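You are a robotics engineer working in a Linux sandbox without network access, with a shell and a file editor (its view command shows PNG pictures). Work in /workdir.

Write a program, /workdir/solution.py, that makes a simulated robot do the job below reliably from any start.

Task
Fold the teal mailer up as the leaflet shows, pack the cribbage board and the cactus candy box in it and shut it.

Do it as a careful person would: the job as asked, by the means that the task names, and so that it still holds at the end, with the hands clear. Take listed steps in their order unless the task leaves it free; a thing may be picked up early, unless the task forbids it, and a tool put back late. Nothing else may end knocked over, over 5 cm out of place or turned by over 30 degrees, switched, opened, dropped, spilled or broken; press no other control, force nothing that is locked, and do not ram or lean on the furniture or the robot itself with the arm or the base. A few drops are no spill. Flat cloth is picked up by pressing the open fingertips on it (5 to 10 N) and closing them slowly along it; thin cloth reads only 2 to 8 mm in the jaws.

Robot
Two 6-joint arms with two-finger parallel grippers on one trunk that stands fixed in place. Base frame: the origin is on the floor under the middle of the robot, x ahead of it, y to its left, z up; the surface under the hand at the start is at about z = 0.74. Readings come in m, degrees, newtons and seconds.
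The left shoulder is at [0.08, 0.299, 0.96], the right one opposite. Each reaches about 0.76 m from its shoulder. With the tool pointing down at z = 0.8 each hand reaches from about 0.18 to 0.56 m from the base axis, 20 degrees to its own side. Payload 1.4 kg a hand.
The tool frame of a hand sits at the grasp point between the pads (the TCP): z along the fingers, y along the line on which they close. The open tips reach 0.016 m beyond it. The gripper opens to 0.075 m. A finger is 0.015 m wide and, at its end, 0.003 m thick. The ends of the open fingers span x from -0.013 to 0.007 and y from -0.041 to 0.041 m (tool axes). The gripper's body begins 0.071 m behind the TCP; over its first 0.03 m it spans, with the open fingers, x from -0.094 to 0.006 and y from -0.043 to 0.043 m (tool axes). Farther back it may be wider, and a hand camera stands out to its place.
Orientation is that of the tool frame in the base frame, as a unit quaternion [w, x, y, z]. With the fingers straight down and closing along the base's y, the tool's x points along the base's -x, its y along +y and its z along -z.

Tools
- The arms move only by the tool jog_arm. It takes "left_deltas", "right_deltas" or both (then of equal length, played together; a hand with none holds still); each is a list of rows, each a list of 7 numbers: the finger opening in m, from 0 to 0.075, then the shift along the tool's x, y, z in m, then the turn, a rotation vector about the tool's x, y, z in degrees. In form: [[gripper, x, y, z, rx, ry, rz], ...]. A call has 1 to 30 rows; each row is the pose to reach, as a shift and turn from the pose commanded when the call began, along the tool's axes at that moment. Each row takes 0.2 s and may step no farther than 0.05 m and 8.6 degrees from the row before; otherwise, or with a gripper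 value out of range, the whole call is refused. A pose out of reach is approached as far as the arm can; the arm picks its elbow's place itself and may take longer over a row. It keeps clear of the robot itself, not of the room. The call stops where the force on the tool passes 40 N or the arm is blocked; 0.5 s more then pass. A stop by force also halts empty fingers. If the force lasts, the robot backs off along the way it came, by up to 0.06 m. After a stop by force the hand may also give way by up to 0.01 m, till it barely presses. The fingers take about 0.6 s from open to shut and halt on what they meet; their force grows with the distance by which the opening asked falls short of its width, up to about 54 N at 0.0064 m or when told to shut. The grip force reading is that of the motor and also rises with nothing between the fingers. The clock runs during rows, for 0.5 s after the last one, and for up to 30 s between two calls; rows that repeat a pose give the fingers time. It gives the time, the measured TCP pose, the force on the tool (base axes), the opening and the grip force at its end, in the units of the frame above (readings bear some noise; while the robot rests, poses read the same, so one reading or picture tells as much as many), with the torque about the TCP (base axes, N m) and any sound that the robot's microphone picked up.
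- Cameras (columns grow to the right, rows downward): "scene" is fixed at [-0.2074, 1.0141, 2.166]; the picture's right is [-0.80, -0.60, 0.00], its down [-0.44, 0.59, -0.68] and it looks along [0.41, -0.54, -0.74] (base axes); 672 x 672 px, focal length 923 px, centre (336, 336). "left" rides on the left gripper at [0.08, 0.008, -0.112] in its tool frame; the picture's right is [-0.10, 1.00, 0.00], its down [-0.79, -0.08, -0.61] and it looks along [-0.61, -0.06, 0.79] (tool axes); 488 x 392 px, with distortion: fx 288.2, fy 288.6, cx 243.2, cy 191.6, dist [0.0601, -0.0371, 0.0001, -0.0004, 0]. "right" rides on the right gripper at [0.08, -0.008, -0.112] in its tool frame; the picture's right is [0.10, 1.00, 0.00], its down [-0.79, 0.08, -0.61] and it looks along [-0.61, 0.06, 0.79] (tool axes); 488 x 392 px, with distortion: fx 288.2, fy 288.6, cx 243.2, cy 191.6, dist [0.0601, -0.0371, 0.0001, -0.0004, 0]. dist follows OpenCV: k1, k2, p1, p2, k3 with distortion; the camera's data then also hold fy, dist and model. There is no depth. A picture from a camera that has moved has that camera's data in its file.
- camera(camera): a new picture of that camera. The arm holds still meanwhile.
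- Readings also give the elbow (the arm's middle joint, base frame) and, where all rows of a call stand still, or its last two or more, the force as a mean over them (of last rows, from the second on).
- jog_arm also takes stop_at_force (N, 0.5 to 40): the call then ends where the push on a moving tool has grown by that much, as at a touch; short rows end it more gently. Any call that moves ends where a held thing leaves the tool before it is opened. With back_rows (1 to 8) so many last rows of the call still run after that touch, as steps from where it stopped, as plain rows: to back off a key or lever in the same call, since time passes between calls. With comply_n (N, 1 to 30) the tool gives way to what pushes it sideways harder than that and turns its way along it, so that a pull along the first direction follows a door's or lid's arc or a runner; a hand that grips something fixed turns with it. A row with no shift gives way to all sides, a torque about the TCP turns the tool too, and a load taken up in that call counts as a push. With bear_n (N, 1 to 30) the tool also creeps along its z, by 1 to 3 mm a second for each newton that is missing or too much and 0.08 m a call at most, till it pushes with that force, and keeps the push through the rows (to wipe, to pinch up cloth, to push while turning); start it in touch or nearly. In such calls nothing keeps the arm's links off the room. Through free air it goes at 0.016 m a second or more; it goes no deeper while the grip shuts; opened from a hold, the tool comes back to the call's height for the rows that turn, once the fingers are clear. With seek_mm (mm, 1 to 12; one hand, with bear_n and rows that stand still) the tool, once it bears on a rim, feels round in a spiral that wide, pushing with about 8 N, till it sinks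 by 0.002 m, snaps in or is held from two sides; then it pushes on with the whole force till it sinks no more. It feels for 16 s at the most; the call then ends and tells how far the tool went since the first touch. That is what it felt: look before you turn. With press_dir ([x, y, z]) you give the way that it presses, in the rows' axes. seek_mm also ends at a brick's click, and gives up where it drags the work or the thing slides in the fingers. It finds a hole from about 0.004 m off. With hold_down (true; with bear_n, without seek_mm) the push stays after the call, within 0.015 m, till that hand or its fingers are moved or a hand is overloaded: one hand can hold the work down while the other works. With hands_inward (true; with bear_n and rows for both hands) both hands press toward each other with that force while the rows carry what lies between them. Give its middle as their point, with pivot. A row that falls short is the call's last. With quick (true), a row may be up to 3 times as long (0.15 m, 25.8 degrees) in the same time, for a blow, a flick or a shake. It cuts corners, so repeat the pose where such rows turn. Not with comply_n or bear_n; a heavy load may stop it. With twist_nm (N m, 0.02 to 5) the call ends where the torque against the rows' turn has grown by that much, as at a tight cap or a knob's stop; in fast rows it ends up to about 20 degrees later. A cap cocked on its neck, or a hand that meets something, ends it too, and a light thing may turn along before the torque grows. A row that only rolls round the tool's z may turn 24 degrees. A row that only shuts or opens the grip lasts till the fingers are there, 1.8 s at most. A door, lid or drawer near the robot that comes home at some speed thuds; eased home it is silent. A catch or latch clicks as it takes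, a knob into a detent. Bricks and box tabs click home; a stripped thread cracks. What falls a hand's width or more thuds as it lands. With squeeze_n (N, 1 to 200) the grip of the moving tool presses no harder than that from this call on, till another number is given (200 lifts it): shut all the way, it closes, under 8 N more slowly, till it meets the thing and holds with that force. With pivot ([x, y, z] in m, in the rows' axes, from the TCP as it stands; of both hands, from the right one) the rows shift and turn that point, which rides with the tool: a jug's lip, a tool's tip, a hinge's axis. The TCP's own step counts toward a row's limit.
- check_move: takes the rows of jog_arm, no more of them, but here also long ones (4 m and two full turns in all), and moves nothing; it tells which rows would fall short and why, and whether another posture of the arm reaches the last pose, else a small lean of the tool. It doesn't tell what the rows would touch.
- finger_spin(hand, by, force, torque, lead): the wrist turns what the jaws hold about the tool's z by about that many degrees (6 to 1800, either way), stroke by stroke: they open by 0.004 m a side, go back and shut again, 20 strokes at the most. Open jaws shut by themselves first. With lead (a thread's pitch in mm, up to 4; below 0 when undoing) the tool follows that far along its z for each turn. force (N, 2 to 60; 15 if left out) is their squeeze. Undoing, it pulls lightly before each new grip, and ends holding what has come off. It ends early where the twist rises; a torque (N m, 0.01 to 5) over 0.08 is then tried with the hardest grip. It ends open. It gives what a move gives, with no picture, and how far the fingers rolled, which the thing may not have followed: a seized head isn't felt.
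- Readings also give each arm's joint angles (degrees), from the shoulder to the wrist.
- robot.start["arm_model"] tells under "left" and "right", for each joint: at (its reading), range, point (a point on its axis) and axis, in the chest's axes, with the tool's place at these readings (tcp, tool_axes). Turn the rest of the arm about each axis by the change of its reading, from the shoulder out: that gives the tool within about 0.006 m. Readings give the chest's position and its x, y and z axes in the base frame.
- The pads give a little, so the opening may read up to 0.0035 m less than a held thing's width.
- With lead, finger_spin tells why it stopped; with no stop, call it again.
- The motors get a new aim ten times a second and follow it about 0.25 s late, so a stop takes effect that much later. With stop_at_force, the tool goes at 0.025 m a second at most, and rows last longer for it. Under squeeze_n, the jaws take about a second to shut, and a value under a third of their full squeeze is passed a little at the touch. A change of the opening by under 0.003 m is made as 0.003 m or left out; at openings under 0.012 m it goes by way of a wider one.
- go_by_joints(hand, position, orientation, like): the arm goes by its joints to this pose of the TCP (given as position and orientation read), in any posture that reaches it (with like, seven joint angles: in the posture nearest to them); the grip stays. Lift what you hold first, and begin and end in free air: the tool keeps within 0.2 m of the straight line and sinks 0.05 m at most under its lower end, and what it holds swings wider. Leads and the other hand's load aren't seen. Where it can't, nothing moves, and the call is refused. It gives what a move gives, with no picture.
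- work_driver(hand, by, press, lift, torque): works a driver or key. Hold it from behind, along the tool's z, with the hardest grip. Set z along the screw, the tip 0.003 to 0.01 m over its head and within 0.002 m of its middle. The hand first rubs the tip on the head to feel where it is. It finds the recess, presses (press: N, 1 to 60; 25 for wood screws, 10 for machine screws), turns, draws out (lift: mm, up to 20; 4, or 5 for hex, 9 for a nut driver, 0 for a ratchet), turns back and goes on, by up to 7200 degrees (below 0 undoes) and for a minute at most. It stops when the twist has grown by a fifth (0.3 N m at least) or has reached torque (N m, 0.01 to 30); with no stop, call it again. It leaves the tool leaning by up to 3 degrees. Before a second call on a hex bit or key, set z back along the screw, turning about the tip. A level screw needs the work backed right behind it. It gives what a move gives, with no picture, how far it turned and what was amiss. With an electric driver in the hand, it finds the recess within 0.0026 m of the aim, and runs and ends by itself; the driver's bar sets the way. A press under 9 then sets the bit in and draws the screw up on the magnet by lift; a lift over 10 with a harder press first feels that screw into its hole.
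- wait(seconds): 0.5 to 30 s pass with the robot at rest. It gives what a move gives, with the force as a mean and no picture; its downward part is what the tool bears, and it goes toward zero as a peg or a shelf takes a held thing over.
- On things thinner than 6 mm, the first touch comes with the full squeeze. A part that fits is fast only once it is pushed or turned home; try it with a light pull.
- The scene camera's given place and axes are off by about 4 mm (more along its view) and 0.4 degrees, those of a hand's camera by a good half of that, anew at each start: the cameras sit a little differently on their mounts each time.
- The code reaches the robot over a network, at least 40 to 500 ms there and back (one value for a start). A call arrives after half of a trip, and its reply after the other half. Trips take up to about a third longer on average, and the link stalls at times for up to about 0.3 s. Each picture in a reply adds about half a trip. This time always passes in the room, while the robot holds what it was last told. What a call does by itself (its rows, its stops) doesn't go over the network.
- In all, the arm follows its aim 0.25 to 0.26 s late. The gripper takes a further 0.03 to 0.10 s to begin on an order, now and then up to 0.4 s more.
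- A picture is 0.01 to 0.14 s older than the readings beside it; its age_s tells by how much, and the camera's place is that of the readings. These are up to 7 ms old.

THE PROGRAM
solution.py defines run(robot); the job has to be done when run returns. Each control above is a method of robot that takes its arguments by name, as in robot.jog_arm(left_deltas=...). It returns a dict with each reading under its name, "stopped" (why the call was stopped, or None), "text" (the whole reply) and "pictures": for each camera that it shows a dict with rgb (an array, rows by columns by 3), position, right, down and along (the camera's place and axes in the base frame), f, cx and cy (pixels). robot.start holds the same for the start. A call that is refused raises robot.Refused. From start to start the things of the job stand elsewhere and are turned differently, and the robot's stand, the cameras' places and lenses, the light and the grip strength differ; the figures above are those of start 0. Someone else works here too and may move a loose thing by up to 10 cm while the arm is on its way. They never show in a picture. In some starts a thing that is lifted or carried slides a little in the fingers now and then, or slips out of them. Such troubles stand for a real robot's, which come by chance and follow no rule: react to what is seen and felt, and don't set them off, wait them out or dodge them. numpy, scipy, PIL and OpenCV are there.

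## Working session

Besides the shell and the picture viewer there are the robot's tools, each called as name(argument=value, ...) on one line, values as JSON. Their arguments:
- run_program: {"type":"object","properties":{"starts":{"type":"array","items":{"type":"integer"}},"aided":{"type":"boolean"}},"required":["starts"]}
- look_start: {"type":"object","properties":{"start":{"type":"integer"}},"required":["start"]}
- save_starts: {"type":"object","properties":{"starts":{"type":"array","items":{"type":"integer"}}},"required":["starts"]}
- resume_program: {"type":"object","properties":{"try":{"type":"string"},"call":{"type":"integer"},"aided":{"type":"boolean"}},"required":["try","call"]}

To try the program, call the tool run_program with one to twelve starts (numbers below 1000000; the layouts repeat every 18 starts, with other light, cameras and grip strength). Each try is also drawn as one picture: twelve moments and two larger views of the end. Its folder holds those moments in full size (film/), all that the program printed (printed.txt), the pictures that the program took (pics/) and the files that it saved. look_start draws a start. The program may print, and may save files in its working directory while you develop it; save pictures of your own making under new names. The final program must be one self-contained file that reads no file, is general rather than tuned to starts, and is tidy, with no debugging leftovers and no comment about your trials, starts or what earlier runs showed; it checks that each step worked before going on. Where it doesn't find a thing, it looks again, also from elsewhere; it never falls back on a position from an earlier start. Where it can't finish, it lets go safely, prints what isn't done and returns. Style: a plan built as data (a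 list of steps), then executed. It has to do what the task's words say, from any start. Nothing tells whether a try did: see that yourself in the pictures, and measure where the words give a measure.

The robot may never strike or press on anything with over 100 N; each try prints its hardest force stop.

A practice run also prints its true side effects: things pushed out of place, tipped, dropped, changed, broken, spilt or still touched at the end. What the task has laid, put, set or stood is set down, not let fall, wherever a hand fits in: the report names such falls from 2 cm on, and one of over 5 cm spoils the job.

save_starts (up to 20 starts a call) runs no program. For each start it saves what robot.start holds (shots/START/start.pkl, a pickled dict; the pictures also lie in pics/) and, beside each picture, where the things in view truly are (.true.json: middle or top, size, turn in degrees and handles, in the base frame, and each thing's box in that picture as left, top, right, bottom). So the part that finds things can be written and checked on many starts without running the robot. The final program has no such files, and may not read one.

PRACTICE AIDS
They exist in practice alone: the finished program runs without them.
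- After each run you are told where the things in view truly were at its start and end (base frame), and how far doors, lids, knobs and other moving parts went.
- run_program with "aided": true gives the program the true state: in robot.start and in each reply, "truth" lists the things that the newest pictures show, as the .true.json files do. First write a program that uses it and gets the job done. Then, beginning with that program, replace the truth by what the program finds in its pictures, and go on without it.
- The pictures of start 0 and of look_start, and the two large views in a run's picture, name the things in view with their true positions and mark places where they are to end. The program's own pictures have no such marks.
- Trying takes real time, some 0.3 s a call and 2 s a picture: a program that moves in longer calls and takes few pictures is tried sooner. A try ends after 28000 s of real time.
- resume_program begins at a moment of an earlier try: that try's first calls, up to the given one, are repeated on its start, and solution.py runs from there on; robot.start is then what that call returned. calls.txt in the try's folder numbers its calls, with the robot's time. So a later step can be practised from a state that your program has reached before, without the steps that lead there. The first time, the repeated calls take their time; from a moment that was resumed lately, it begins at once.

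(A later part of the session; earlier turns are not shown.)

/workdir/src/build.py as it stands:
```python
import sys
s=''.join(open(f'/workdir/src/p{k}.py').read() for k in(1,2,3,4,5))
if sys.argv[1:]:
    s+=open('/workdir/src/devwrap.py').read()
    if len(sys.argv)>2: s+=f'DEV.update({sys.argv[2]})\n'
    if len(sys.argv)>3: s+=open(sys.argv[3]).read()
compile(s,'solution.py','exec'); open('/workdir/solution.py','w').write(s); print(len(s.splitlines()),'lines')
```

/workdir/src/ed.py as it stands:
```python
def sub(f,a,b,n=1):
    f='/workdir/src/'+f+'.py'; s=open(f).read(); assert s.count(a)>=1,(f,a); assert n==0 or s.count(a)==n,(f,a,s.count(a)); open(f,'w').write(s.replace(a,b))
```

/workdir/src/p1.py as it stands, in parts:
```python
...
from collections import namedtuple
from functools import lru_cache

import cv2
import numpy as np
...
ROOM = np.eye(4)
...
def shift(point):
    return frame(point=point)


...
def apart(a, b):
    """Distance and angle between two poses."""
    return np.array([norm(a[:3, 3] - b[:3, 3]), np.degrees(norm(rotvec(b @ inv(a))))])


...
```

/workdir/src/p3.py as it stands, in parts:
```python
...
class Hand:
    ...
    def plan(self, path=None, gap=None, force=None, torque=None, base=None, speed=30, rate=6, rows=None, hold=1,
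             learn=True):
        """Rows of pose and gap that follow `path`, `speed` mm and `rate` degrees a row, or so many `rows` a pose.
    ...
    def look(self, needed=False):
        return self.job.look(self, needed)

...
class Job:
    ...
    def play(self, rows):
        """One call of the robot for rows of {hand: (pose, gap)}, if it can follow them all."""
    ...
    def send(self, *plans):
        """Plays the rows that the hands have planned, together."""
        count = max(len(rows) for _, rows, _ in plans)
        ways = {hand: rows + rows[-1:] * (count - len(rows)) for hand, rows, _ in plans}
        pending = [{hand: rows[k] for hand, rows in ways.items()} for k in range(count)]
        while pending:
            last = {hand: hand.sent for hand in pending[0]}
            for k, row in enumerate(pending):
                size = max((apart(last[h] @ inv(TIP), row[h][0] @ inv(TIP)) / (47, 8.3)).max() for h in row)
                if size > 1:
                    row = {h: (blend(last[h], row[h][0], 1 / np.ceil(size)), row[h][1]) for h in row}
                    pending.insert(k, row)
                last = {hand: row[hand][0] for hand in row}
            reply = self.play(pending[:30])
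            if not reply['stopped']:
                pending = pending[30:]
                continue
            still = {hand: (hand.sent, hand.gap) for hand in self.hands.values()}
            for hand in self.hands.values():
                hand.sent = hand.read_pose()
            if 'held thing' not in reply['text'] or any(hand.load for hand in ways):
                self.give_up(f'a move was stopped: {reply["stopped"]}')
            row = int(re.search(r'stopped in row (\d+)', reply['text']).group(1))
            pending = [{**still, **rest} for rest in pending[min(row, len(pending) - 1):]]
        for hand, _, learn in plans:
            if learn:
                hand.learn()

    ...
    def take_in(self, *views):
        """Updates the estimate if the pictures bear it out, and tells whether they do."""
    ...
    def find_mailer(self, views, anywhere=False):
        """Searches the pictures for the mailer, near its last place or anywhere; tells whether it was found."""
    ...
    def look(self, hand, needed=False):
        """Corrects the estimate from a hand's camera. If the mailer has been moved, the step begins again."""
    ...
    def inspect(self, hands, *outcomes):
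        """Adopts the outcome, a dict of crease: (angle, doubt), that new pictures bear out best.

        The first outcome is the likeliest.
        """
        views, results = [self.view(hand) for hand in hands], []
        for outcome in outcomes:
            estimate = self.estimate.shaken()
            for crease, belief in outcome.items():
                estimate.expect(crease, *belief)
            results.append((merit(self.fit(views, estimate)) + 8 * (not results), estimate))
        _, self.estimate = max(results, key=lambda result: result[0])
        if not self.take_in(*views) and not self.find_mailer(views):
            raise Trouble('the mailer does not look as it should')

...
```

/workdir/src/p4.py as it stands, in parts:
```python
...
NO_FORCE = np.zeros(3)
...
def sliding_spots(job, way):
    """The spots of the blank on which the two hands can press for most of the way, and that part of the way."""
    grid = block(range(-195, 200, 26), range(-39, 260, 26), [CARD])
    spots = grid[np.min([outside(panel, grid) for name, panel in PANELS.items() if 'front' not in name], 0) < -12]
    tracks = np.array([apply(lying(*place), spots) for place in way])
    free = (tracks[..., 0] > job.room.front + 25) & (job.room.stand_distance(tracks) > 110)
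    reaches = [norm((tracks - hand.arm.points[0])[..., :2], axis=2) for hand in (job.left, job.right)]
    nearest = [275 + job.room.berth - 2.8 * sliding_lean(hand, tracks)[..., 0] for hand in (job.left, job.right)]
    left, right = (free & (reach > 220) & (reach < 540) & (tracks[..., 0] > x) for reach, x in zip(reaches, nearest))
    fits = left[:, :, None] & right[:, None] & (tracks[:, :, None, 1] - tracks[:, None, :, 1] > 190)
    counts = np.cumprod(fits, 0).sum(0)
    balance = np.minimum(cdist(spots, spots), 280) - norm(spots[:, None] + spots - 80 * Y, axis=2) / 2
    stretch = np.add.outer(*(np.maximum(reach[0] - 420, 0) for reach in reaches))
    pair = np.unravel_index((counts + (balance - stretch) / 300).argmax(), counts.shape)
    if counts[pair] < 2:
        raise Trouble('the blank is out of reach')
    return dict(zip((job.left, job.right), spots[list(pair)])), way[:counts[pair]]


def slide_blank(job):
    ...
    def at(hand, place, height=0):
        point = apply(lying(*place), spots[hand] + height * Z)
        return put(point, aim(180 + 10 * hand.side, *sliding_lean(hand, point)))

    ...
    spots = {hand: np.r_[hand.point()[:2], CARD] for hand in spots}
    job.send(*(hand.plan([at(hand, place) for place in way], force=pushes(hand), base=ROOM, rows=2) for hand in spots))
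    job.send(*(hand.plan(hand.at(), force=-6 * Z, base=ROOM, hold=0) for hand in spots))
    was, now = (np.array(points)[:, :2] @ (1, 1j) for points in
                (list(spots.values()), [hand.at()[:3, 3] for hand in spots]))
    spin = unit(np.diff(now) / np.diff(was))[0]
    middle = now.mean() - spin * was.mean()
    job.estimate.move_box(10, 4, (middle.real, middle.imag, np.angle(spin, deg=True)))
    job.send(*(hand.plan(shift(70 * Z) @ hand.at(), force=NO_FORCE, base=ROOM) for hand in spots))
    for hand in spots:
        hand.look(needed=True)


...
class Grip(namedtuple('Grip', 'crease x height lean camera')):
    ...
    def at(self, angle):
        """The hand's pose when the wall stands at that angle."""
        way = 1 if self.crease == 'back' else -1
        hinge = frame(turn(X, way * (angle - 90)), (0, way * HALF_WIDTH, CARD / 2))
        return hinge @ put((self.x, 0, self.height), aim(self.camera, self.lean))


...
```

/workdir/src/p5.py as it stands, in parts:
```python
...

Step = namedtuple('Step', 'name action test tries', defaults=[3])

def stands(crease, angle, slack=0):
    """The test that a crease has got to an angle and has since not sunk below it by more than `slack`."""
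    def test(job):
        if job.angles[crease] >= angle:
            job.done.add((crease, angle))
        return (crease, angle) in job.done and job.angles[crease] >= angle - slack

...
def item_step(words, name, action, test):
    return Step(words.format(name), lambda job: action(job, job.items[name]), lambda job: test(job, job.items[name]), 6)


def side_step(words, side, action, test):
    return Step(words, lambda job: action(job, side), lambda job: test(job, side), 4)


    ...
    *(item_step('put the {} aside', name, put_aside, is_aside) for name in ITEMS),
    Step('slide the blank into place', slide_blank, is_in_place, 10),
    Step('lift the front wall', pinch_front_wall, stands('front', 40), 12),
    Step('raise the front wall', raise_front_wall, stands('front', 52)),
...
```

```bash
cd /workdir && cat > /tmp/e4.py <<'EOF'
exec(open('src/ed.py').read())
sub('p3', '''            reply = self.play(pending[:30])
            if not reply['stopped']:
                pending = pending[30:]
''', '''            batch = list(takewhile(lambda row: all(apart(h.sent, row[h][0])[1] < 165 for h in row), pending[:30]))
            reply = self.play(batch)
            if not reply['stopped']:
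                pending = pending[len(batch):]
''')
sub('p1', 'from functools import lru_cache\n', 'from functools import lru_cache\nfrom itertools import takewhile\n')
sub('p4', '''    job.send(*(hand.plan(shift(70 * Z) @ hand.at(), force=NO_FORCE, base=ROOM) for hand in spots))
    for hand in spots:
        hand.look(needed=True)
''', '''    job.send(*(hand.plan(shift(70 * Z) @ hand.at(), force=NO_FORCE, base=ROOM) for hand in spots))
    job.inspect((job.left, job.right, None), {})
''')
sub('p3', '''        if not self.take_in(*views) and not self.find_mailer(views):
''', '''        if not (self.take_in(*views) or self.find_mailer(views) or self.find_mailer(views, anywhere=True)):
''')
sub('p5', "defaults=[3])", "defaults=[5])")
sub('p5', "job.items[name]), 6)", "job.items[name]), 8)")
sub('p5', "lambda job: test(job, side), 4)", "lambda job: test(job, side), 6)")
sub('p5', "is_in_place, 10)", "is_in_place, 16)")
sub('p5', "stands('front', 40), 12", "stands('front', 40), 20")
sub('p4', "nearest = [275 + job.room.berth", "nearest = [282 + job.room.berth")
EOF
python3 /tmp/e4.py && python3 src/build.py dev "halt=6"
```

```text
2419 lines
```

run_program(starts=[10,11,12,13,14,15,16,17], aided=true)

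```text
start 10: the program ran to its end; ended at 1055 s after 883 calls; force stops 0; side effects: none; picture: runs/111_start10/film.png
truly, at the start (base frame, m): teal mailer middle [0.47, 0.033, 0.741], turned 47.0 degrees; cribbage board middle [0.316, 0.357, 0.748], turned -155.0 degrees; teal mailer inside top [0.467, 0.036, 0.743], turned 47.0 degrees; cactus candy box middle [0.323, -0.207, 0.749], turned 82.0 degrees; teal mailer lid middle [0.349, 0.145, 0.741], turned to -0.0 degrees (shut 90.0, open 0.0); teal mailer tuck flap middle [0.292, 0.197, 0.741], turned to -0.0 degrees (shut 90.0, open 0.0); teal mailer right lid wing middle [0.417, 0.218, 0.741], turned to 0.0 degrees (shut 90.0, open 0.0); teal mailer back wall middle [0.408, 0.09, 0.741], turned to -0.0 degrees (shut 90.0, open 0.0); teal mailer right back ear middle [0.483, 0.168, 0.741], turned to 0.0 degrees (shut 90.0, open 0.0); teal mailer left lid wing middle [0.281, 0.071, 0.741], turned to 0.0 degrees (shut 90.0, open 0.0); teal mailer left back ear middle [0.337, 0.01, 0.741], turned to 0.0 degrees (shut 90.0, open 0.0); teal mailer left inner wall middle [0.342, -0.105, 0.741], turned to -0.0 degrees (shut 90.0, open 0.0); teal mailer left wall top middle [0.365, -0.081, 0.741], turned to -0.0 degrees (shut 90.0, open 0.0); teal mailer left outer wall middle [0.388, -0.055, 0.741], turned to -0.0 degrees (shut 90.0, open 0.0); teal mailer right outer wall middle [0.551, 0.122, 0.741], turned to -0.0 degrees (shut 90.0, open 0.0); teal mailer right wall top middle [0.575, 0.147, 0.741], turned to -0.0 degrees (shut 90.0, open 0.0)
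truly, at the end (base frame, m): teal mailer left wall top middle [0.364, 0.135, 0.805], turned to 89.8 degrees (shut 90.0, open 0.0); teal mailer left outer wall middle [0.364, 0.139, 0.773], turned to 89.6 degrees (shut 90.0, open 0.0); teal mailer left lid wing middle [0.365, 0.127, 0.779], turned to 90.4 degrees (shut 90.0, open 0.0); teal mailer left inner wall middle [0.364, 0.132, 0.774], turned to 89.6 degrees (shut 90.0, open 0.0); teal mailer lid middle [0.362, 0.05, 0.802], turned to 91.2 degrees (shut 90.0, open 0.0); teal mailer front wall middle [0.31, 0.051, 0.773], turned to 89.2 degrees (shut 90.0, open 0.0); mailer leaflet middle [0.587, -0.367, 0.873], turned -79.0 degrees; teal mailer right wall top middle [0.36, -0.035, 0.805], turned to 88.0 degrees (shut 90.0, open 0.0); teal mailer right outer wall middle [0.36, -0.038, 0.773], turned to 89.6 degrees (shut 90.0, open 0.0); teal mailer back wall middle [0.413, 0.049, 0.773], turned to 91.2 degrees (shut 90.0, open 0.0); teal mailer right lid wing middle [0.362, -0.026, 0.779], turned to 91.5 degrees (shut 90.0, open 0.0)
truly, parts that move: teal mailer lid turns from 90 (shut) to 0 (open) degrees: -0 at the start, -3.8 to 91.5 on the way, 91.2 at the end; teal mailer tuck flap turns from 90 (shut) to 0 (open) degrees: -0 at the start, -0 to 136.5 on the way, 88.4 at the end; teal mailer right lid wing turns from 90 (shut) to 0 (open) degrees: 0 at the start, -1.5 to 154.3 on the way, 91.5 at the end; teal mailer back wall turns from 90 (shut) to 0 (open) degrees: -0 at the start, -0 to 138.9 on the way, 91.2 at the end; teal mailer right back ear turns from 90 (shut) to 0 (open) degrees: 0 at the start, -6.2 to 149.8 on the way, 89.4 at the end; teal mailer left lid wing turns from 90 (shut)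 to 0 (open) degrees: 0 at the start, -0.1 to 152.9 on the way, 90.4 at the end; teal mailer left back ear turns from 90 (shut) to 0 (open) degrees: 0 at the start, -8.5 to 148.2 on the way, 89.5 at the end; teal mailer left inner wall turns from 90 (shut) to 0 (open) degrees: -0 at the start, -0.1 to 110 on the way, 89.6 at the end
DONE
box[359 52 -91] err[-3 2 -0] fr=87 ba=89 li=93 fl=83(88) lfe=90 lbe=90 lo=90 lt=87(90) li=91 lw=87(90) rfe=90 rbe=90 ro=91 rt=86 ri=91 rw=91

start 11: the program ran to its end; ended at 893 s after 790 calls; force stops 0; side effects: none; picture: runs/111_start11/film.png
truly, at the start (base frame, m): teal mailer middle [0.408, 0.015, 0.741], turned -99.0 degrees; cribbage board middle [0.529, 0.264, 0.748], turned 51.0 degrees; teal mailer inside top [0.412, 0.014, 0.743], turned -99.0 degrees; cactus candy box middle [0.23, -0.163, 0.749], turned 91.0 degrees; teal mailer right front ear middle [0.31, -0.079, 0.741], turned to -0.0 degrees (shut 90.0, open 0.0); teal mailer right outer wall middle [0.389, -0.104, 0.741], turned to -0.0 degrees (shut 90.0, open 0.0); teal mailer right wall top middle [0.383, -0.138, 0.741], turned to -0.0 degrees (shut 90.0, open 0.0); teal mailer right inner wall middle [0.378, -0.172, 0.741], turned to -0.0 degrees (shut 90.0, open 0.0); teal mailer front wall middle [0.326, 0.028, 0.741], turned to 0.0 degrees (shut 90.0, open 0.0); teal mailer right back ear middle [0.471, -0.104, 0.741], turned to 0.0 degrees (shut 90.0, open 0.0); teal mailer back wall middle [0.49, 0.001, 0.741], turned to -0.0 degrees (shut 90.0, open 0.0); teal mailer left front ear middle [0.344, 0.134, 0.741], turned to -0.0 degrees (shut 90.0, open 0.0); teal mailer right lid wing middle [0.554, -0.11, 0.741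], turned to 0.0 degrees (shut 90.0, open 0.0); teal mailer left outer wall middle [0.427, 0.133, 0.741], turned to -0.0 degrees (shut 90.0, open 0.0); teal mailer lid middle [0.57, -0.011, 0.741], turned to -0.0 degrees (shut 90.0, open 0.0); teal mailer left back ear middle [0.505, 0.108, 0.741], turned to 0.0 degrees (shut 90.0, open 0.0)
truly, at the end (base frame, m): teal mailer middle [0.311, 0.035, 0.741], turned -76.0 degrees; cribbage board middle [0.326, 0.408, 0.748], turned 31.0 degrees; teal mailer inside top [0.315, 0.036, 0.743], turned -76.0 degrees; cactus candy box middle [0.327, -0.414, 0.749], turned 0.0 degrees; teal mailer left lid wing middle [0.34, 0.144, 0.854], turned to 0.9 degrees (shut 90.0, open 0.0); teal mailer left wall top middle [0.291, 0.118, 0.806], turned to 70.2 degrees (shut 90.0, open 0.0); teal mailer left outer wall middle [0.29, 0.121, 0.773], turned to 89.7 degrees (shut 90.0, open 0.0); teal mailer left inner wall middle [0.292, 0.113, 0.776], turned to 106.3 degrees (shut 90.0, open 0.0); teal mailer tuck flap middle [0.365, 0.048, 0.932], turned to -0.0 degrees (shut 90.0, open 0.0); teal mailer lid middle [0.363, 0.047, 0.854], turned to 0.0 degrees (shut 90.0, open 0.0); teal mailer right lid wing middle [0.386, -0.05, 0.854], turned to 0.7 degrees (shut 90.0, open 0.0); teal mailer right wall top middle [0.331, -0.048, 0.805], turned to 89.4 degrees (shut 90.0, open 0.0); teal mailer right outer wall middle [0.332, -0.052, 0.773], turned to 89.5 degrees (shut 90.0, open 0.0); teal mailer back wall middle [0.362, 0.047, 0.773], turned to 88.7 degrees (shut 90.0, open 0.0); teal mailer front wall middle [0.261, 0.022, 0.773], turned to 89.8 degrees (shut 90.0, open 0.0); mailer leaflet middle [0.589, -0.425, 0.873], turned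 -90.0 degrees
truly, parts that move: teal mailer right front ear turns from 90 (shut) to 0 (open) degrees: -0 at the start, -5.1 to 155.3 on the way, 89.4 at the end; teal mailer right outer wall turns from 90 (shut) to 0 (open) degrees: -0 at the start, -0.1 to 90.4 on the way, 89.5 at the end; teal mailer right wall top turns from 90 (shut) to 0 (open) degrees: -0 at the start, -0 to 91.5 on the way, 89.4 at the end; teal mailer right inner wall turns from 90 (shut) to 0 (open) degrees: -0 at the start, -0.1 to 110.1 on the way, 89.9 at the end; teal mailer front wall turns from 90 (shut) to 0 (open) degrees: 0 at the start, 0 to 138.4 on the way, 89.8 at the end; teal mailer right back ear turns from 90 (shut) to 0 (open) degrees: 0 at the start, -5.7 to 144.9 on the way, 89.4 at the end; teal mailer back wall turns from 90 (shut) to 0 (open) degrees: -0 at the start, -0.1 to 138.5 on the way, 88.7 at the end; teal mailer left front ear turns from 90 (shut) to 0 (open) degrees: -0 at the start, -5.1 to 155.8 on the way, 89.5 at the end
not done: press the left tab home
box[314 39 -77] err[3 4 -1] fr=88 ba=88 lfe=91 lbe=82(90) lo=89 lt=61(70) li=105 rfe=90 rbe=90 ro=90 rt=87 ri=91

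start 12: the program ran to its end; ended at 1349 s after 1149 calls; force stops 1, the hardest at 40 N; side effects: none; picture: runs/111_start12/film.png
truly, at the start (base frame, m): teal mailer middle [0.39, 0.114, 0.741], turned -82.0 degrees; cribbage board middle [0.516, 0.422, 0.748], turned -146.0 degrees; cactus candy box middle [0.325, -0.238, 0.749], turned 148.0 degrees; teal mailer right front ear middle [0.324, -0.003, 0.741], turned to -0.0 degrees (shut 90.0, open 0.0); teal mailer front wall middle [0.308, 0.103, 0.741], turned to 0.0 degrees (shut 90.0, open 0.0); teal mailer right outer wall middle [0.406, -0.005, 0.741], turned to -0.0 degrees (shut 90.0, open 0.0); teal mailer right wall top middle [0.411, -0.039, 0.741], turned to -0.0 degrees (shut 90.0, open 0.0); teal mailer right inner wall middle [0.415, -0.073, 0.741], turned to -0.0 degrees (shut 90.0, open 0.0); teal mailer right back ear middle [0.485, 0.018, 0.741], turned to 0.0 degrees (shut 90.0, open 0.0); teal mailer left front ear middle [0.295, 0.21, 0.741], turned to -0.0 degrees (shut 90.0, open 0.0); teal mailer back wall middle [0.473, 0.125, 0.741], turned to -0.0 degrees (shut 90.0, open 0.0); teal mailer left outer wall middle [0.375, 0.233, 0.741], turned to -0.0 degrees (shut 90.0, open 0.0); teal mailer right lid wing middle [0.566, 0.036, 0.741], turned to 0.0 degrees (shut 90.0, open 0.0); teal mailer left inner wall middle [0.366, 0.301, 0.741], turned to -0.0 degrees (shut 90.0, open 0.0); teal mailer left wall top middle [0.37, 0.268, 0.741], turned to -0.0 degrees (shut 90.0, open 0.0); teal mailer left back ear middle [0.457, 0.231, 0.741], turned to 0.0 degrees (shut 90.0, open 0.0)
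truly, at the end (base frame, m): teal mailer left wall top middle [0.328, 0.134, 0.804], turned to 91.7 degrees (shut 90.0, open 0.0); teal mailer left outer wall middle [0.328, 0.137, 0.773], turned to 89.6 degrees (shut 90.0, open 0.0); teal mailer left lid wing middle [0.33, 0.126, 0.779], turned to 89.0 degrees (shut 90.0, open 0.0); teal mailer lid middle [0.335, 0.049, 0.802], turned to 91.5 degrees (shut 90.0, open 0.0); teal mailer front wall middle [0.283, 0.045, 0.773], turned to 89.2 degrees (shut 90.0, open 0.0); teal mailer right wall top middle [0.341, -0.036, 0.805], turned to 87.9 degrees (shut 90.0, open 0.0); teal mailer back wall middle [0.385, 0.052, 0.773], turned to 91.2 degrees (shut 90.0, open 0.0); teal mailer right outer wall middle [0.341, -0.04, 0.773], turned to 89.6 degrees (shut 90.0, open 0.0); mailer leaflet middle [0.62, -0.321, 0.873], turned -91.0 degrees
truly, parts that move: teal mailer right front ear turns from 90 (shut) to 0 (open) degrees: -0 at the start, -6.7 to 157.4 on the way, 89.4 at the end; teal mailer front wall turns from 90 (shut) to 0 (open) degrees: 0 at the start, 0 to 139.4 on the way, 89.2 at the end; teal mailer right outer wall turns from 90 (shut) to 0 (open) degrees: -0 at the start, -0.1 to 90.4 on the way, 89.6 at the end; teal mailer right wall top turns from 90 (shut) to 0 (open) degrees: -0 at the start, -0 to 93.3 on the way, 87.9 at the end; teal mailer right inner wall turns from 90 (shut) to 0 (open) degrees: -0 at the start, -0.1 to 109.9 on the way, 91.4 at the end; teal mailer right back ear turns from 90 (shut) to 0 (open) degrees: 0 at the start, -6 to 150.4 on the way, 89.4 at the end; teal mailer left front ear turns from 90 (shut) to 0 (open) degrees: -0 at the start, -6.7 to 150.8 on the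 way, 89.4 at the end; teal mailer back wall turns from 90 (shut) to 0 (open) degrees: -0 at the start, -0 to 138.8 on the way, 91.2 at the end
not done: shut the lid
box[340 52 -85] err[6 3 1] fr=88 ba=87(91) li=53(92) fl=80(88) lfe=90 lbe=90 lo=90 lt=87(92) li=91(88) lw=102(89) rfe=90 rbe=90 ro=91 rt=86 ri=91 rw=91

start 13: the program ran to its end; ended at 1046 s after 964 calls; force stops 0; side effects: none; picture: runs/111_start13/film.png
truly, at the start (base frame, m): teal mailer middle [0.426, -0.079, 0.741], turned -61.0 degrees; cribbage board middle [0.692, 0.246, 0.748], turned -132.0 degrees; teal mailer inside top [0.43, -0.077, 0.743], turned -61.0 degrees; cactus candy box middle [0.417, -0.363, 0.749], turned 53.0 degrees; teal mailer right front ear middle [0.407, -0.213, 0.741], turned to -0.0 degrees (shut 90.0, open 0.0); teal mailer front wall middle [0.354, -0.119, 0.741], turned to 0.0 degrees (shut 90.0, open 0.0); teal mailer right outer wall middle [0.484, -0.184, 0.741], turned to -0.0 degrees (shut 90.0, open 0.0); teal mailer right wall top middle [0.501, -0.215, 0.741], turned to -0.0 degrees (shut 90.0, open 0.0); teal mailer left front ear middle [0.303, -0.025, 0.741], turned to -0.0 degrees (shut 90.0, open 0.0); teal mailer right inner wall middle [0.518, -0.245, 0.741], turned to -0.0 degrees (shut 90.0, open 0.0); teal mailer right back ear middle [0.55, -0.134, 0.741], turned to 0.0 degrees (shut 90.0, open 0.0); teal mailer back wall middle [0.499, -0.039, 0.741], turned to -0.0 degrees (shut 90.0, open 0.0); teal mailer left outer wall middle [0.368, 0.026, 0.741], turned to -0.0 degrees (shut 90.0, open 0.0); teal mailer left wall top middle [0.351, 0.056, 0.741], turned to -0.0 degrees (shut 90.0, open 0.0); teal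 mailer left back ear middle [0.445, 0.054, 0.741], turned to 0.0 degrees (shut 90.0, open 0.0); teal mailer left inner wall middle [0.335, 0.086, 0.741], turned to -0.0 degrees (shut 90.0, open 0.0)
truly, at the end (base frame, m): teal mailer left wall top middle [0.369, 0.129, 0.805], turned to 90.1 degrees (shut 90.0, open 0.0); teal mailer left outer wall middle [0.369, 0.132, 0.773], turned to 89.6 degrees (shut 90.0, open 0.0); teal mailer left inner wall middle [0.369, 0.125, 0.774], turned to 89.2 degrees (shut 90.0, open 0.0); teal mailer left lid wing middle [0.37, 0.12, 0.779], turned to 91.9 degrees (shut 90.0, open 0.0); teal mailer lid middle [0.366, 0.044, 0.802], turned to 91.4 degrees (shut 90.0, open 0.0); teal mailer front wall middle [0.314, 0.045, 0.773], turned to 89.2 degrees (shut 90.0, open 0.0); teal mailer right wall top middle [0.363, -0.041, 0.805], turned to 89.3 degrees (shut 90.0, open 0.0); teal mailer back wall middle [0.417, 0.042, 0.773], turned to 91.2 degrees (shut 90.0, open 0.0); teal mailer right outer wall middle [0.363, -0.045, 0.773], turned to 89.6 degrees (shut 90.0, open 0.0); teal mailer right lid wing middle [0.365, -0.034, 0.779], turned to 89.1 degrees (shut 90.0, open 0.0); mailer leaflet middle [0.669, -0.336, 0.873], turned -92.0 degrees
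truly, parts that move: teal mailer right front ear turns from 90 (shut) to 0 (open) degrees: -0 at the start, -5.2 to 153.1 on the way, 89.4 at the end; teal mailer front wall turns from 90 (shut) to 0 (open) degrees: 0 at the start, 0 to 138.5 on the way, 89.2 at the end; teal mailer right outer wall turns from 90 (shut) to 0 (open) degrees: -0 at the start, -0.4 to 90.4 on the way, 89.6 at the end; teal mailer right wall top turns from 90 (shut) to 0 (open) degrees: -0 at the start, -0 to 91.1 on the way, 89.3 at the end; teal mailer left front ear turns from 90 (shut) to 0 (open) degrees: -0 at the start, -5.2 to 152.5 on the way, 89.4 at the end; teal mailer right inner wall turns from 90 (shut) to 0 (open) degrees: -0 at the start, -0 to 102.5 on the way, 89.6 at the end; teal mailer right back ear turns from 90 (shut) to 0 (open) degrees: 0 at the start, -6.2 to 150.2 on the way, 89.4 at the end; teal mailer back wall turns from 90 (shut) to 0 (open) degrees: -0 at the start, -0 to 138.9 on the way, 91.2 at the end
DONE
box[362 57 -92] err[-4 13 0] fr=88 ba=92 li=94 fl=84(88) lfe=90 lbe=90 lo=90 lt=87(90) li=91 lw=92 rfe=90 rbe=90 ro=90 rt=85(89) ri=91 rw=90

start 14: the program ran to its end; ended at 1138 s after 854 calls; force stops 0; side effects: none; picture: runs/111_start14/film.png
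truly, at the start (base frame, m): teal mailer middle [0.421, 0.043, 0.741], turned -109.0 degrees; cribbage board middle [0.648, 0.306, 0.748], turned -80.0 degrees; teal mailer inside top [0.425, 0.042, 0.743], turned -109.0 degrees; cactus candy box middle [0.542, -0.253, 0.749], turned -55.0 degrees; teal mailer left front ear middle [0.38, 0.172, 0.741], turned to -0.0 degrees (shut 90.0, open 0.0); teal mailer front wall middle [0.343, 0.071, 0.741], turned to 0.0 degrees (shut 90.0, open 0.0); teal mailer left outer wall middle [0.461, 0.156, 0.741], turned to -0.0 degrees (shut 90.0, open 0.0); teal mailer left wall top middle [0.473, 0.189, 0.741], turned to -0.0 degrees (shut 90.0, open 0.0); teal mailer right front ear middle [0.309, -0.031, 0.741], turned to -0.0 degrees (shut 90.0, open 0.0); teal mailer left inner wall middle [0.484, 0.221, 0.741], turned to -0.0 degrees (shut 90.0, open 0.0); teal mailer left back ear middle [0.534, 0.117, 0.741], turned to 0.0 degrees (shut 90.0, open 0.0); teal mailer right outer wall middle [0.381, -0.07, 0.741], turned to -0.0 degrees (shut 90.0, open 0.0); teal mailer right inner wall middle [0.358, -0.135, 0.741], turned to -0.0 degrees (shut 90.0, open 0.0); teal mailer back wall middle [0.5, 0.015, 0.741], turned to -0.0 degrees (shut 90.0, open 0.0); teal mailer right wall top middle [0.37, -0.103, 0.741], turned to -0.0 degrees (shut 90.0, open 0.0); teal mailer right back ear middle [0.462, -0.085, 0.741], turned to 0.0 degrees (shut 90.0, open 0.0)
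truly, at the end (base frame, m): teal mailer left wall top middle [0.36, 0.137, 0.804], turned to 93.3 degrees (shut 90.0, open 0.0); teal mailer left outer wall middle [0.36, 0.141, 0.773], turned to 89.6 degrees (shut 90.0, open 0.0); teal mailer left lid wing middle [0.361, 0.129, 0.779], turned to 90.6 degrees (shut 90.0, open 0.0); teal mailer lid middle [0.358, 0.052, 0.802], turned to 91.1 degrees (shut 90.0, open 0.0); teal mailer front wall middle [0.305, 0.054, 0.773], turned to 89.2 degrees (shut 90.0, open 0.0); teal mailer right wall top middle [0.355, -0.033, 0.805], turned to 89.2 degrees (shut 90.0, open 0.0); teal mailer right outer wall middle [0.355, -0.036, 0.773], turned to 89.6 degrees (shut 90.0, open 0.0); teal mailer right lid wing middle [0.356, -0.025, 0.779], turned to 90.4 degrees (shut 90.0, open 0.0); teal mailer back wall middle [0.408, 0.051, 0.773], turned to 91.2 degrees (shut 90.0, open 0.0); mailer leaflet middle [0.722, -0.321, 0.873], turned -89.0 degrees
truly, parts that move: teal mailer left front ear turns from 90 (shut) to 0 (open) degrees: -0 at the start, -5.9 to 157.5 on the way, 89.4 at the end; teal mailer front wall turns from 90 (shut) to 0 (open) degrees: 0 at the start, 0 to 138.9 on the way, 89.2 at the end; teal mailer left outer wall turns from 90 (shut) to 0 (open) degrees: -0 at the start, -0 to 90.4 on the way, 89.6 at the end; teal mailer left wall top turns from 90 (shut) to 0 (open) degrees: -0 at the start, -0.1 to 99.2 on the way, 93.3 at the end; teal mailer right front ear turns from 90 (shut) to 0 (open) degrees: -0 at the start, -5.9 to 157.3 on the way, 89.5 at the end; teal mailer left inner wall turns from 90 (shut) to 0 (open) degrees: -0 at the start, -0 to 98.7 on the way, 86.1 at the end; teal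 mailer left back ear turns from 90 (shut) to 0 (open) degrees: 0 at the start, -5.8 to 146 on the way, 89.5 at the end; teal mailer right outer wall turns from 90 (shut) to 0 (open) degrees: -0 at the start, -1.3 to 90.4 on the way, 89.6 at the end
DONE
box[357 49 -91] err[-0 -3 1] fr=89 ba=91 li=96(91) fl=82(88) lfe=90 lbe=90 lo=90 lt=87(93) li=91(86) lw=92 rfe=90 rbe=90 ro=90 rt=85(89) ri=91 rw=90

start 15: the program ran to its end; ended at 1165 s after 976 calls; force stops 0; side effects: none; picture: runs/111_start15/film.png
truly, at the start (base frame, m): teal mailer middle [0.363, -0.017, 0.741], turned -108.0 degrees; cribbage board middle [0.577, 0.157, 0.748], turned 6.0 degrees; teal mailer inside top [0.367, -0.018, 0.743], turned -108.0 degrees; cactus candy box middle [0.355, -0.304, 0.749], turned 2.0 degrees; teal mailer right wall top middle [0.314, -0.163, 0.741], turned to -0.0 degrees (shut 90.0, open 0.0); teal mailer right outer wall middle [0.325, -0.13, 0.741], turned to -0.0 degrees (shut 90.0, open 0.0); teal mailer right back ear middle [0.407, -0.144, 0.741], turned to 0.0 degrees (shut 90.0, open 0.0); teal mailer right inner wall middle [0.304, -0.196, 0.741], turned to -0.0 degrees (shut 90.0, open 0.0); teal mailer right lid wing middle [0.487, -0.164, 0.741], turned to 0.0 degrees (shut 90.0, open 0.0); teal mailer right front ear middle [0.252, -0.093, 0.741], turned to -0.0 degrees (shut 90.0, open 0.0); teal mailer back wall middle [0.442, -0.043, 0.741], turned to -0.0 degrees (shut 90.0, open 0.0); teal mailer lid middle [0.519, -0.069, 0.741], turned to -0.0 degrees (shut 90.0, open 0.0); teal mailer front wall middle [0.285, 0.01, 0.741], turned to 0.0 degrees (shut 90.0, open 0.0); teal mailer tuck flap middle [0.593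, -0.093, 0.741], turned to -0.0 degrees (shut 90.0, open 0.0); teal mailer left back ear middle [0.475, 0.06, 0.741], turned to 0.0 degrees (shut 90.0, open 0.0); teal mailer left outer wall middle [0.401, 0.097, 0.741], turned to -0.0 degrees (shut 90.0, open 0.0)
truly, at the end (base frame, m): teal mailer left wall top middle [0.366, 0.139, 0.804], turned to 90.8 degrees (shut 90.0, open 0.0); teal mailer left outer wall middle [0.366, 0.143, 0.773], turned to 89.6 degrees (shut 90.0, open 0.0); teal mailer left lid wing middle [0.367, 0.131, 0.779], turned to 91.3 degrees (shut 90.0, open 0.0); teal mailer lid middle [0.365, 0.054, 0.802], turned to 91.4 degrees (shut 90.0, open 0.0); teal mailer front wall middle [0.313, 0.055, 0.773], turned to 89.2 degrees (shut 90.0, open 0.0); teal mailer right wall top middle [0.363, -0.031, 0.805], turned to 87.6 degrees (shut 90.0, open 0.0); teal mailer back wall middle [0.415, 0.054, 0.773], turned to 91.2 degrees (shut 90.0, open 0.0); teal mailer right outer wall middle [0.363, -0.034, 0.773], turned to 89.6 degrees (shut 90.0, open 0.0); mailer leaflet middle [0.595, -0.424, 0.873], turned -91.0 degrees; teal mailer right lid wing middle [0.365, -0.022, 0.779], turned to 92.2 degrees (shut 90.0, open 0.0)
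truly, parts that move: teal mailer right wall top turns from 90 (shut) to 0 (open) degrees: -0 at the start, -0 to 90.9 on the way, 87.6 at the end; teal mailer right outer wall turns from 90 (shut) to 0 (open) degrees: -0 at the start, -0 to 90.4 on the way, 89.6 at the end; teal mailer right back ear turns from 90 (shut) to 0 (open) degrees: 0 at the start, -5.6 to 147.9 on the way, 89.5 at the end; teal mailer right inner wall turns from 90 (shut) to 0 (open) degrees: -0 at the start, -0.1 to 110 on the way, 91.7 at the end; teal mailer right lid wing turns from 90 (shut) to 0 (open) degrees: 0 at the start, -1.5 to 155.4 on the way, 92.2 at the end; teal mailer right front ear turns from 90 (shut) to 0 (open) degrees: -0 at the start, -5.2 to 153 on the way, 89.4 at the end; teal mailer back wall turns from 90 (shut) to 0 (open) degrees: -0 at the start, -0 to 138.5 on the way, 91.2 at the end; teal mailer lid turns from 90 (shut) to 0 (open) degrees: -0 at the start, -4.1 to 91.5 on the way, 91.4 at the end
DONE
box[363 55 -91] err[-1 1 -0] fr=88 ba=91 li=89 fl=86 lfe=90 lbe=90 lo=89 lt=88(91) li=91 lw=91 rfe=90 rbe=90 ro=90 rt=87 ri=91 rw=90

start 16: the program ran to its end; ended at 1049 s after 917 calls; force stops 0; side effects: none; picture: runs/111_start16/film.png
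truly, at the start (base frame, m): teal mailer middle [0.28, 0.012, 0.741], turned -102.0 degrees; cribbage board middle [0.344, 0.276, 0.748], turned 8.0 degrees; teal mailer inside top [0.284, 0.011, 0.743], turned -102.0 degrees; cactus candy box middle [0.39, -0.255, 0.749], turned 54.0 degrees; teal mailer left inner wall middle [0.318, 0.197, 0.741], turned to -0.0 degrees (shut 90.0, open 0.0); teal mailer left wall top middle [0.312, 0.164, 0.741], turned to -0.0 degrees (shut 90.0, open 0.0); teal mailer left outer wall middle [0.305, 0.13, 0.741], turned to -0.0 degrees (shut 90.0, open 0.0); teal mailer left back ear middle [0.382, 0.101, 0.741], turned to 0.0 degrees (shut 90.0, open 0.0); teal mailer left front ear middle [0.222, 0.134, 0.741], turned to -0.0 degrees (shut 90.0, open 0.0); teal mailer right outer wall middle [0.256, -0.105, 0.741], turned to -0.0 degrees (shut 90.0, open 0.0); teal mailer right wall top middle [0.249, -0.139, 0.741], turned to -0.0 degrees (shut 90.0, open 0.0); teal mailer left lid wing middle [0.461, 0.077, 0.741], turned to 0.0 degrees (shut 90.0, open 0.0); teal mailer right back ear middle [0.338, -0.11, 0.741], turned to 0.0 degrees (shut 90.0, open 0.0); teal mailer right front ear middle [0.179, -0.077, 0.741], turned to -0.0 degrees (shut 90.0, open 0.0); teal mailer right inner wall middle [0.242, -0.173, 0.741], turned to -0.0 degrees (shut 90.0, open 0.0); teal mailer back wall middle [0.362, -0.005, 0.741], turned to -0.0 degrees (shut 90.0, open 0.0)
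truly, at the end (base frame, m): teal mailer left wall top middle [0.368, 0.123, 0.804], turned to 93.9 degrees (shut 90.0, open 0.0); teal mailer left outer wall middle [0.368, 0.126, 0.773], turned to 89.6 degrees (shut 90.0, open 0.0); teal mailer left lid wing middle [0.369, 0.115, 0.779], turned to 89.9 degrees (shut 90.0, open 0.0); teal mailer left inner wall middle [0.368, 0.119, 0.773], turned to 85.5 degrees (shut 90.0, open 0.0); teal mailer right wall top middle [0.361, -0.047, 0.805], turned to 81.2 degrees (shut 90.0, open 0.0); teal mailer lid middle [0.365, 0.038, 0.802], turned to 91.4 degrees (shut 90.0, open 0.0); teal mailer front wall middle [0.313, 0.04, 0.773], turned to 89.2 degrees (shut 90.0, open 0.0); mailer leaflet middle [0.597, -0.375, 0.873], turned -89.0 degrees; teal mailer right outer wall middle [0.361, -0.051, 0.773], turned to 89.6 degrees (shut 90.0, open 0.0); teal mailer right lid wing middle [0.363, -0.039, 0.779], turned to 90.4 degrees (shut 90.0, open 0.0); teal mailer back wall middle [0.416, 0.036, 0.773], turned to 91.2 degrees (shut 90.0, open 0.0)
truly, parts that move: teal mailer left inner wall turns from 90 (shut) to 0 (open) degrees: -0 at the start, -0 to 109.5 on the way, 85.5 at the end; teal mailer left wall top turns from 90 (shut) to 0 (open) degrees: -0 at the start, -0.1 to 99.5 on the way, 93.9 at the end; teal mailer left outer wall turns from 90 (shut) to 0 (open) degrees: -0 at the start, -0 to 90.4 on the way, 89.6 at the end; teal mailer left back ear turns from 90 (shut) to 0 (open) degrees: 0 at the start, -6.6 to 147 on the way, 89.5 at the end; teal mailer left front ear turns from 90 (shut) to 0 (open) degrees: -0 at the start, -3.6 to 153.1 on the way, 89.4 at the end; teal mailer right outer wall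 turns from 90 (shut) to 0 (open) degrees: -0 at the start, -0.3 to 90.4 on the way, 89.6 at the end; teal mailer right wall top turns from 90 (shut) to 0 (open) degrees: -0 at the start, -0 to 88.7 on the way, 81.2 at the end; teal mailer left lid wing turns from 90 (shut) to 0 (open) degrees: 0 at the start, 0 to 151.9 on the way, 89.9 at the end
DONE
box[354 42 -92] err[-11 4 -0] fr=88 ba=91 li=92 fl=84(88) lfe=90 lbe=90 lo=89 lt=86(94) li=91(86) lw=87(90) rfe=90 rbe=90 ro=90 rt=86(81) ri=91(98) rw=89

start 17: the program ran to its end; ended at 1004 s after 879 calls; force stops 0; side effects: none; picture: runs/111_start17/film.png
truly, at the start (base frame, m): teal mailer middle [0.255, 0.072, 0.741], turned -85.0 degrees; cribbage board middle [0.471, 0.434, 0.748], turned 82.0 degrees; teal mailer inside top [0.259, 0.072, 0.743], turned -85.0 degrees; cactus candy box middle [0.382, -0.203, 0.749], turned 111.0 degrees; teal mailer right outer wall middle [0.266, -0.047, 0.741], turned to -0.0 degrees (shut 90.0, open 0.0); teal mailer right wall top middle [0.269, -0.082, 0.741], turned to -0.0 degrees (shut 90.0, open 0.0); teal mailer right inner wall middle [0.272, -0.116, 0.741], turned to -0.0 degrees (shut 90.0, open 0.0); teal mailer right back ear middle [0.346, -0.028, 0.741], turned to 0.0 degrees (shut 90.0, open 0.0); teal mailer right front ear middle [0.183, -0.043, 0.741], turned to -0.0 degrees (shut 90.0, open 0.0); teal mailer back wall middle [0.337, 0.08, 0.741], turned to -0.0 degrees (shut 90.0, open 0.0); teal mailer front wall middle [0.172, 0.064, 0.741], turned to 0.0 degrees (shut 90.0, open 0.0); teal mailer right lid wing middle [0.428, -0.012, 0.741], turned to 0.0 degrees (shut 90.0, open 0.0); teal mailer lid middle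 [0.418, 0.087, 0.741], turned to -0.0 degrees (shut 90.0, open 0.0); teal mailer left outer wall middle [0.244, 0.192, 0.741], turned to -0.0 degrees (shut 90.0, open 0.0); teal mailer left back ear middle [0.326, 0.187, 0.741], turned to 0.0 degrees (shut 90.0, open 0.0); teal mailer left front ear middle [0.164, 0.172, 0.741], turned to -0.0 degrees (shut 90.0, open 0.0)
truly, at the end (base frame, m): teal mailer left wall top middle [0.369, 0.129, 0.804], turned to 92.3 degrees (shut 90.0, open 0.0); teal mailer left outer wall middle [0.369, 0.132, 0.773], turned to 89.6 degrees (shut 90.0, open 0.0); teal mailer left lid wing middle [0.37, 0.121, 0.779], turned to 89.0 degrees (shut 90.0, open 0.0); teal mailer left inner wall middle [0.369, 0.125, 0.774], turned to 87.0 degrees (shut 90.0, open 0.0); teal mailer lid middle [0.367, 0.044, 0.802], turned to 91.4 degrees (shut 90.0, open 0.0); teal mailer right wall top middle [0.365, -0.042, 0.805], turned to 87.7 degrees (shut 90.0, open 0.0); teal mailer front wall middle [0.315, 0.045, 0.773], turned to 89.2 degrees (shut 90.0, open 0.0); mailer leaflet middle [0.585, -0.295, 0.873], turned -90.0 degrees; teal mailer right outer wall middle [0.364, -0.045, 0.773], turned to 89.6 degrees (shut 90.0, open 0.0); teal mailer right lid wing middle [0.366, -0.033, 0.779], turned to 91.0 degrees (shut 90.0, open 0.0); teal mailer back wall middle [0.418, 0.042, 0.773], turned to 91.2 degrees (shut 90.0, open 0.0)
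truly, parts that move: teal mailer right outer wall turns from 90 (shut) to 0 (open) degrees: -0 at the start, -0.6 to 90.4 on the way, 89.6 at the end; teal mailer right wall top turns from 90 (shut) to 0 (open) degrees: -0 at the start, -0 to 90.2 on the way, 87.7 at the end; teal mailer right inner wall turns from 90 (shut) to 0 (open) degrees: -0 at the start, -0.1 to 111 on the way, 91.1 at the end; teal mailer right back ear turns from 90 (shut) to 0 (open) degrees: 0 at the start, -5 to 151.4 on the way, 89.4 at the end; teal mailer right front ear turns from 90 (shut) to 0 (open) degrees: -0 at the start, -5.2 to 152.7 on the way, 89.4 at the end; teal mailer back wall turns from 90 (shut) to 0 (open) degrees: -0 at the start, -0.1 to 138.1 on the way, 91.2 at the end; teal mailer front wall turns from 90 (shut) to 0 (open) degrees: 0 at the start, 0 to 138.5 on the way, 89.2 at the end; teal mailer right lid wing turns from 90 (shut) to 0 (open) degrees: 0 at the start, -1.5 to 153.7 on the way, 91 at the end
DONE
box[372 46 -92] err[5 2 -1] fr=88 ba=91 li=91 fl=85(88) lfe=90 lbe=90 lo=90 lt=87(92) li=91(87) lw=84(89) rfe=90 rbe=90 ro=90 rt=86 ri=91 rw=90
```

```bash
cd /workdir; ./sm 111; grep -h CHECK runs/111_start*/log.txt | grep -v CHECK1 | cut -c1-200
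```

```text
111_start10 t=1055 real=1024 cpu=137 fmai0 pcba17 +39 sbip61 +84 +103 lfw122 +157 +179 +203 rfw225 mfwsu247 rbw272 mbwsu313 fRbe338 fRfe375 rRsw401 pRt480 <click489> fLbe496 fLfe545 rLsw571 pLt625 <click646> pcb655 b671 +688 b704 fLw721 fRw756 btf805 sl845 E883
111_start11 t=892 real=834 cpu=127 fmai0 pcba17 +39 [!43 the arm would meet the robot's body] +62 [!66 the arm would meet the robot's body] +81 sbip103 +126 lfw145 +180 +204 +226 rfw248 mfwsu270 rbw295 mbwsu336 fRbe361 fRfe398 rRsw424 pRt501 <click510> fLbe517 fLfe566 rLsw592 pLt648 +682 +702 +722 +742 +762 E790
111_start12 t=1349 real=1199 cpu=189 fmai0 pcba17 sbip39 lfw62 +97 +121 +143 +167 [!175 a move was stopped: stopped in row 2 (left hand): the force on the too] +190 rfw218 mfwsu240 rbw265 mbwsu306 fRbe331 fRfe368 rRsw394 b450 pRt475 <click484> fLbe491 fLfe540 rLsw566 b599 <click613> pLt626 pcb654 <thud667> [!669 a move was stopped: stopped in row 12 (left hand): the held thing left] [r!678 the cribbage board is not in the hand] pcba689 pcb711 b727 +744 <thud757> [!759 a move was stopped: stopped in row 17 (right hand): the held thing lef] [r!770 the candy box is not in the hand] pcba781 [!797 the candy box is not in the hand] +812 pcb834 b850 fLw867 fRw902 btf951 sl991 +1023 b1026 +1051 b1054 +1081 b1084 b1099 +1113 b1116 E1149
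111_start13 t=1046 real=1004 cpu=111 fmai0 pcba17 +33 +55 sbip77 +100 lfw119 +154 +176 +198 rfw220 mfwsu242 rbw267 mbwsu308 fRbe333 fRfe370 rRsw396 <click462> pRt471 fLbe485 fLfe534 rLsw560 pLt616 <click639> pcb646 [!662 the cribbage board is not in the hand] pcba677 pcb699 b715 +732 [!747 a move was stopped: stopped in row 1 (right hand): the held thing left] [r!758 the candy box is not in the hand] +769 b785 fLw802 fRw837 btf886 sl926 E964
111_start14 t=1138 real=1025 cpu=117 fmai0 pcba17 +39 sbip61 +84 lfw103 +138 +160 +182 rfw204 mfwsu226 rbw251 mbwsu292 fRbe317 fRfe354 rRsw380 pRt457 <click466> fLbe473 fLfe522 rLsw548 <click581> pLt598 pcb626 b642 +659 b675 fLw692 fRw727 btf776 sl816 E854
111_start15 t=1165 real=1069 cpu=116 fmai0 pcba17 +39 sbip61 +84 lfw103 +138 +160 +184 rfw206 mfwsu228 rbw253 mbwsu294 fRbe319 fRfe356 rRsw382 pRt461 <click470> fLbe477 fLfe526 rLsw552 <click595> pLt604 pcb632 <thud645> [!647 a move was stopped: stopped in row 6 (left hand): the held thing left ] [r!656 the cribbage board is not in the hand] pcba667 pcb689 b705 +722 <thud735> [!737 a move was stopped: stopped in row 12 (right hand): the held thing lef] [r!748 the candy box is not in the hand] pcba759 pcb781 b797 fLw814 fRw849 btf898 sl938 E976
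111_start16 t=1048 real=991 cpu=105 fmai0 pcba17 +39 sbip61 +84 lfw103 +138 +160 +184 rfw206 mfwsu228 rbw253 mbwsu294 fRbe319 fRfe356 rRsw382 pRt461 <click470> fLbe477 fLfe526 rLsw552 <click597> pLt608 pcb636 b652 +669 [!685 the candy box is not in the hand] pcba700 pcb722 b738 fLw755 fRw790 btf839 sl879 E917
111_start17 t=1004 real=984 cpu=119 fmai0 pcba17 [!33 the candy box is not in the hand] +48 sbip70 +93 lfw112 +147 +171 +193 rfw215 mfwsu237 rbw262 mbwsu303 fRbe328 fRfe365 rRsw391 pRt472 <click481> fLbe488 fLfe537 rLsw563 <click596> pLt613 pcb641 b659 +676 b692 fLw709 fRw744 btf793 sl833 E879
    CHECK right hand would fall short: row 2, 3, 4 (row 2: the arm would meet the robot's body; short by 0.01 m and 0.0 degrees; no clear posture reaches the last pose from here; it does with the tool
    CHECK right hand would fall short: row 2, 3, 4 (row 2: the arm would meet the robot's body; short by 0.009 m and 0.0 degrees; no clear posture reaches the last pose from here; it does with the too
```

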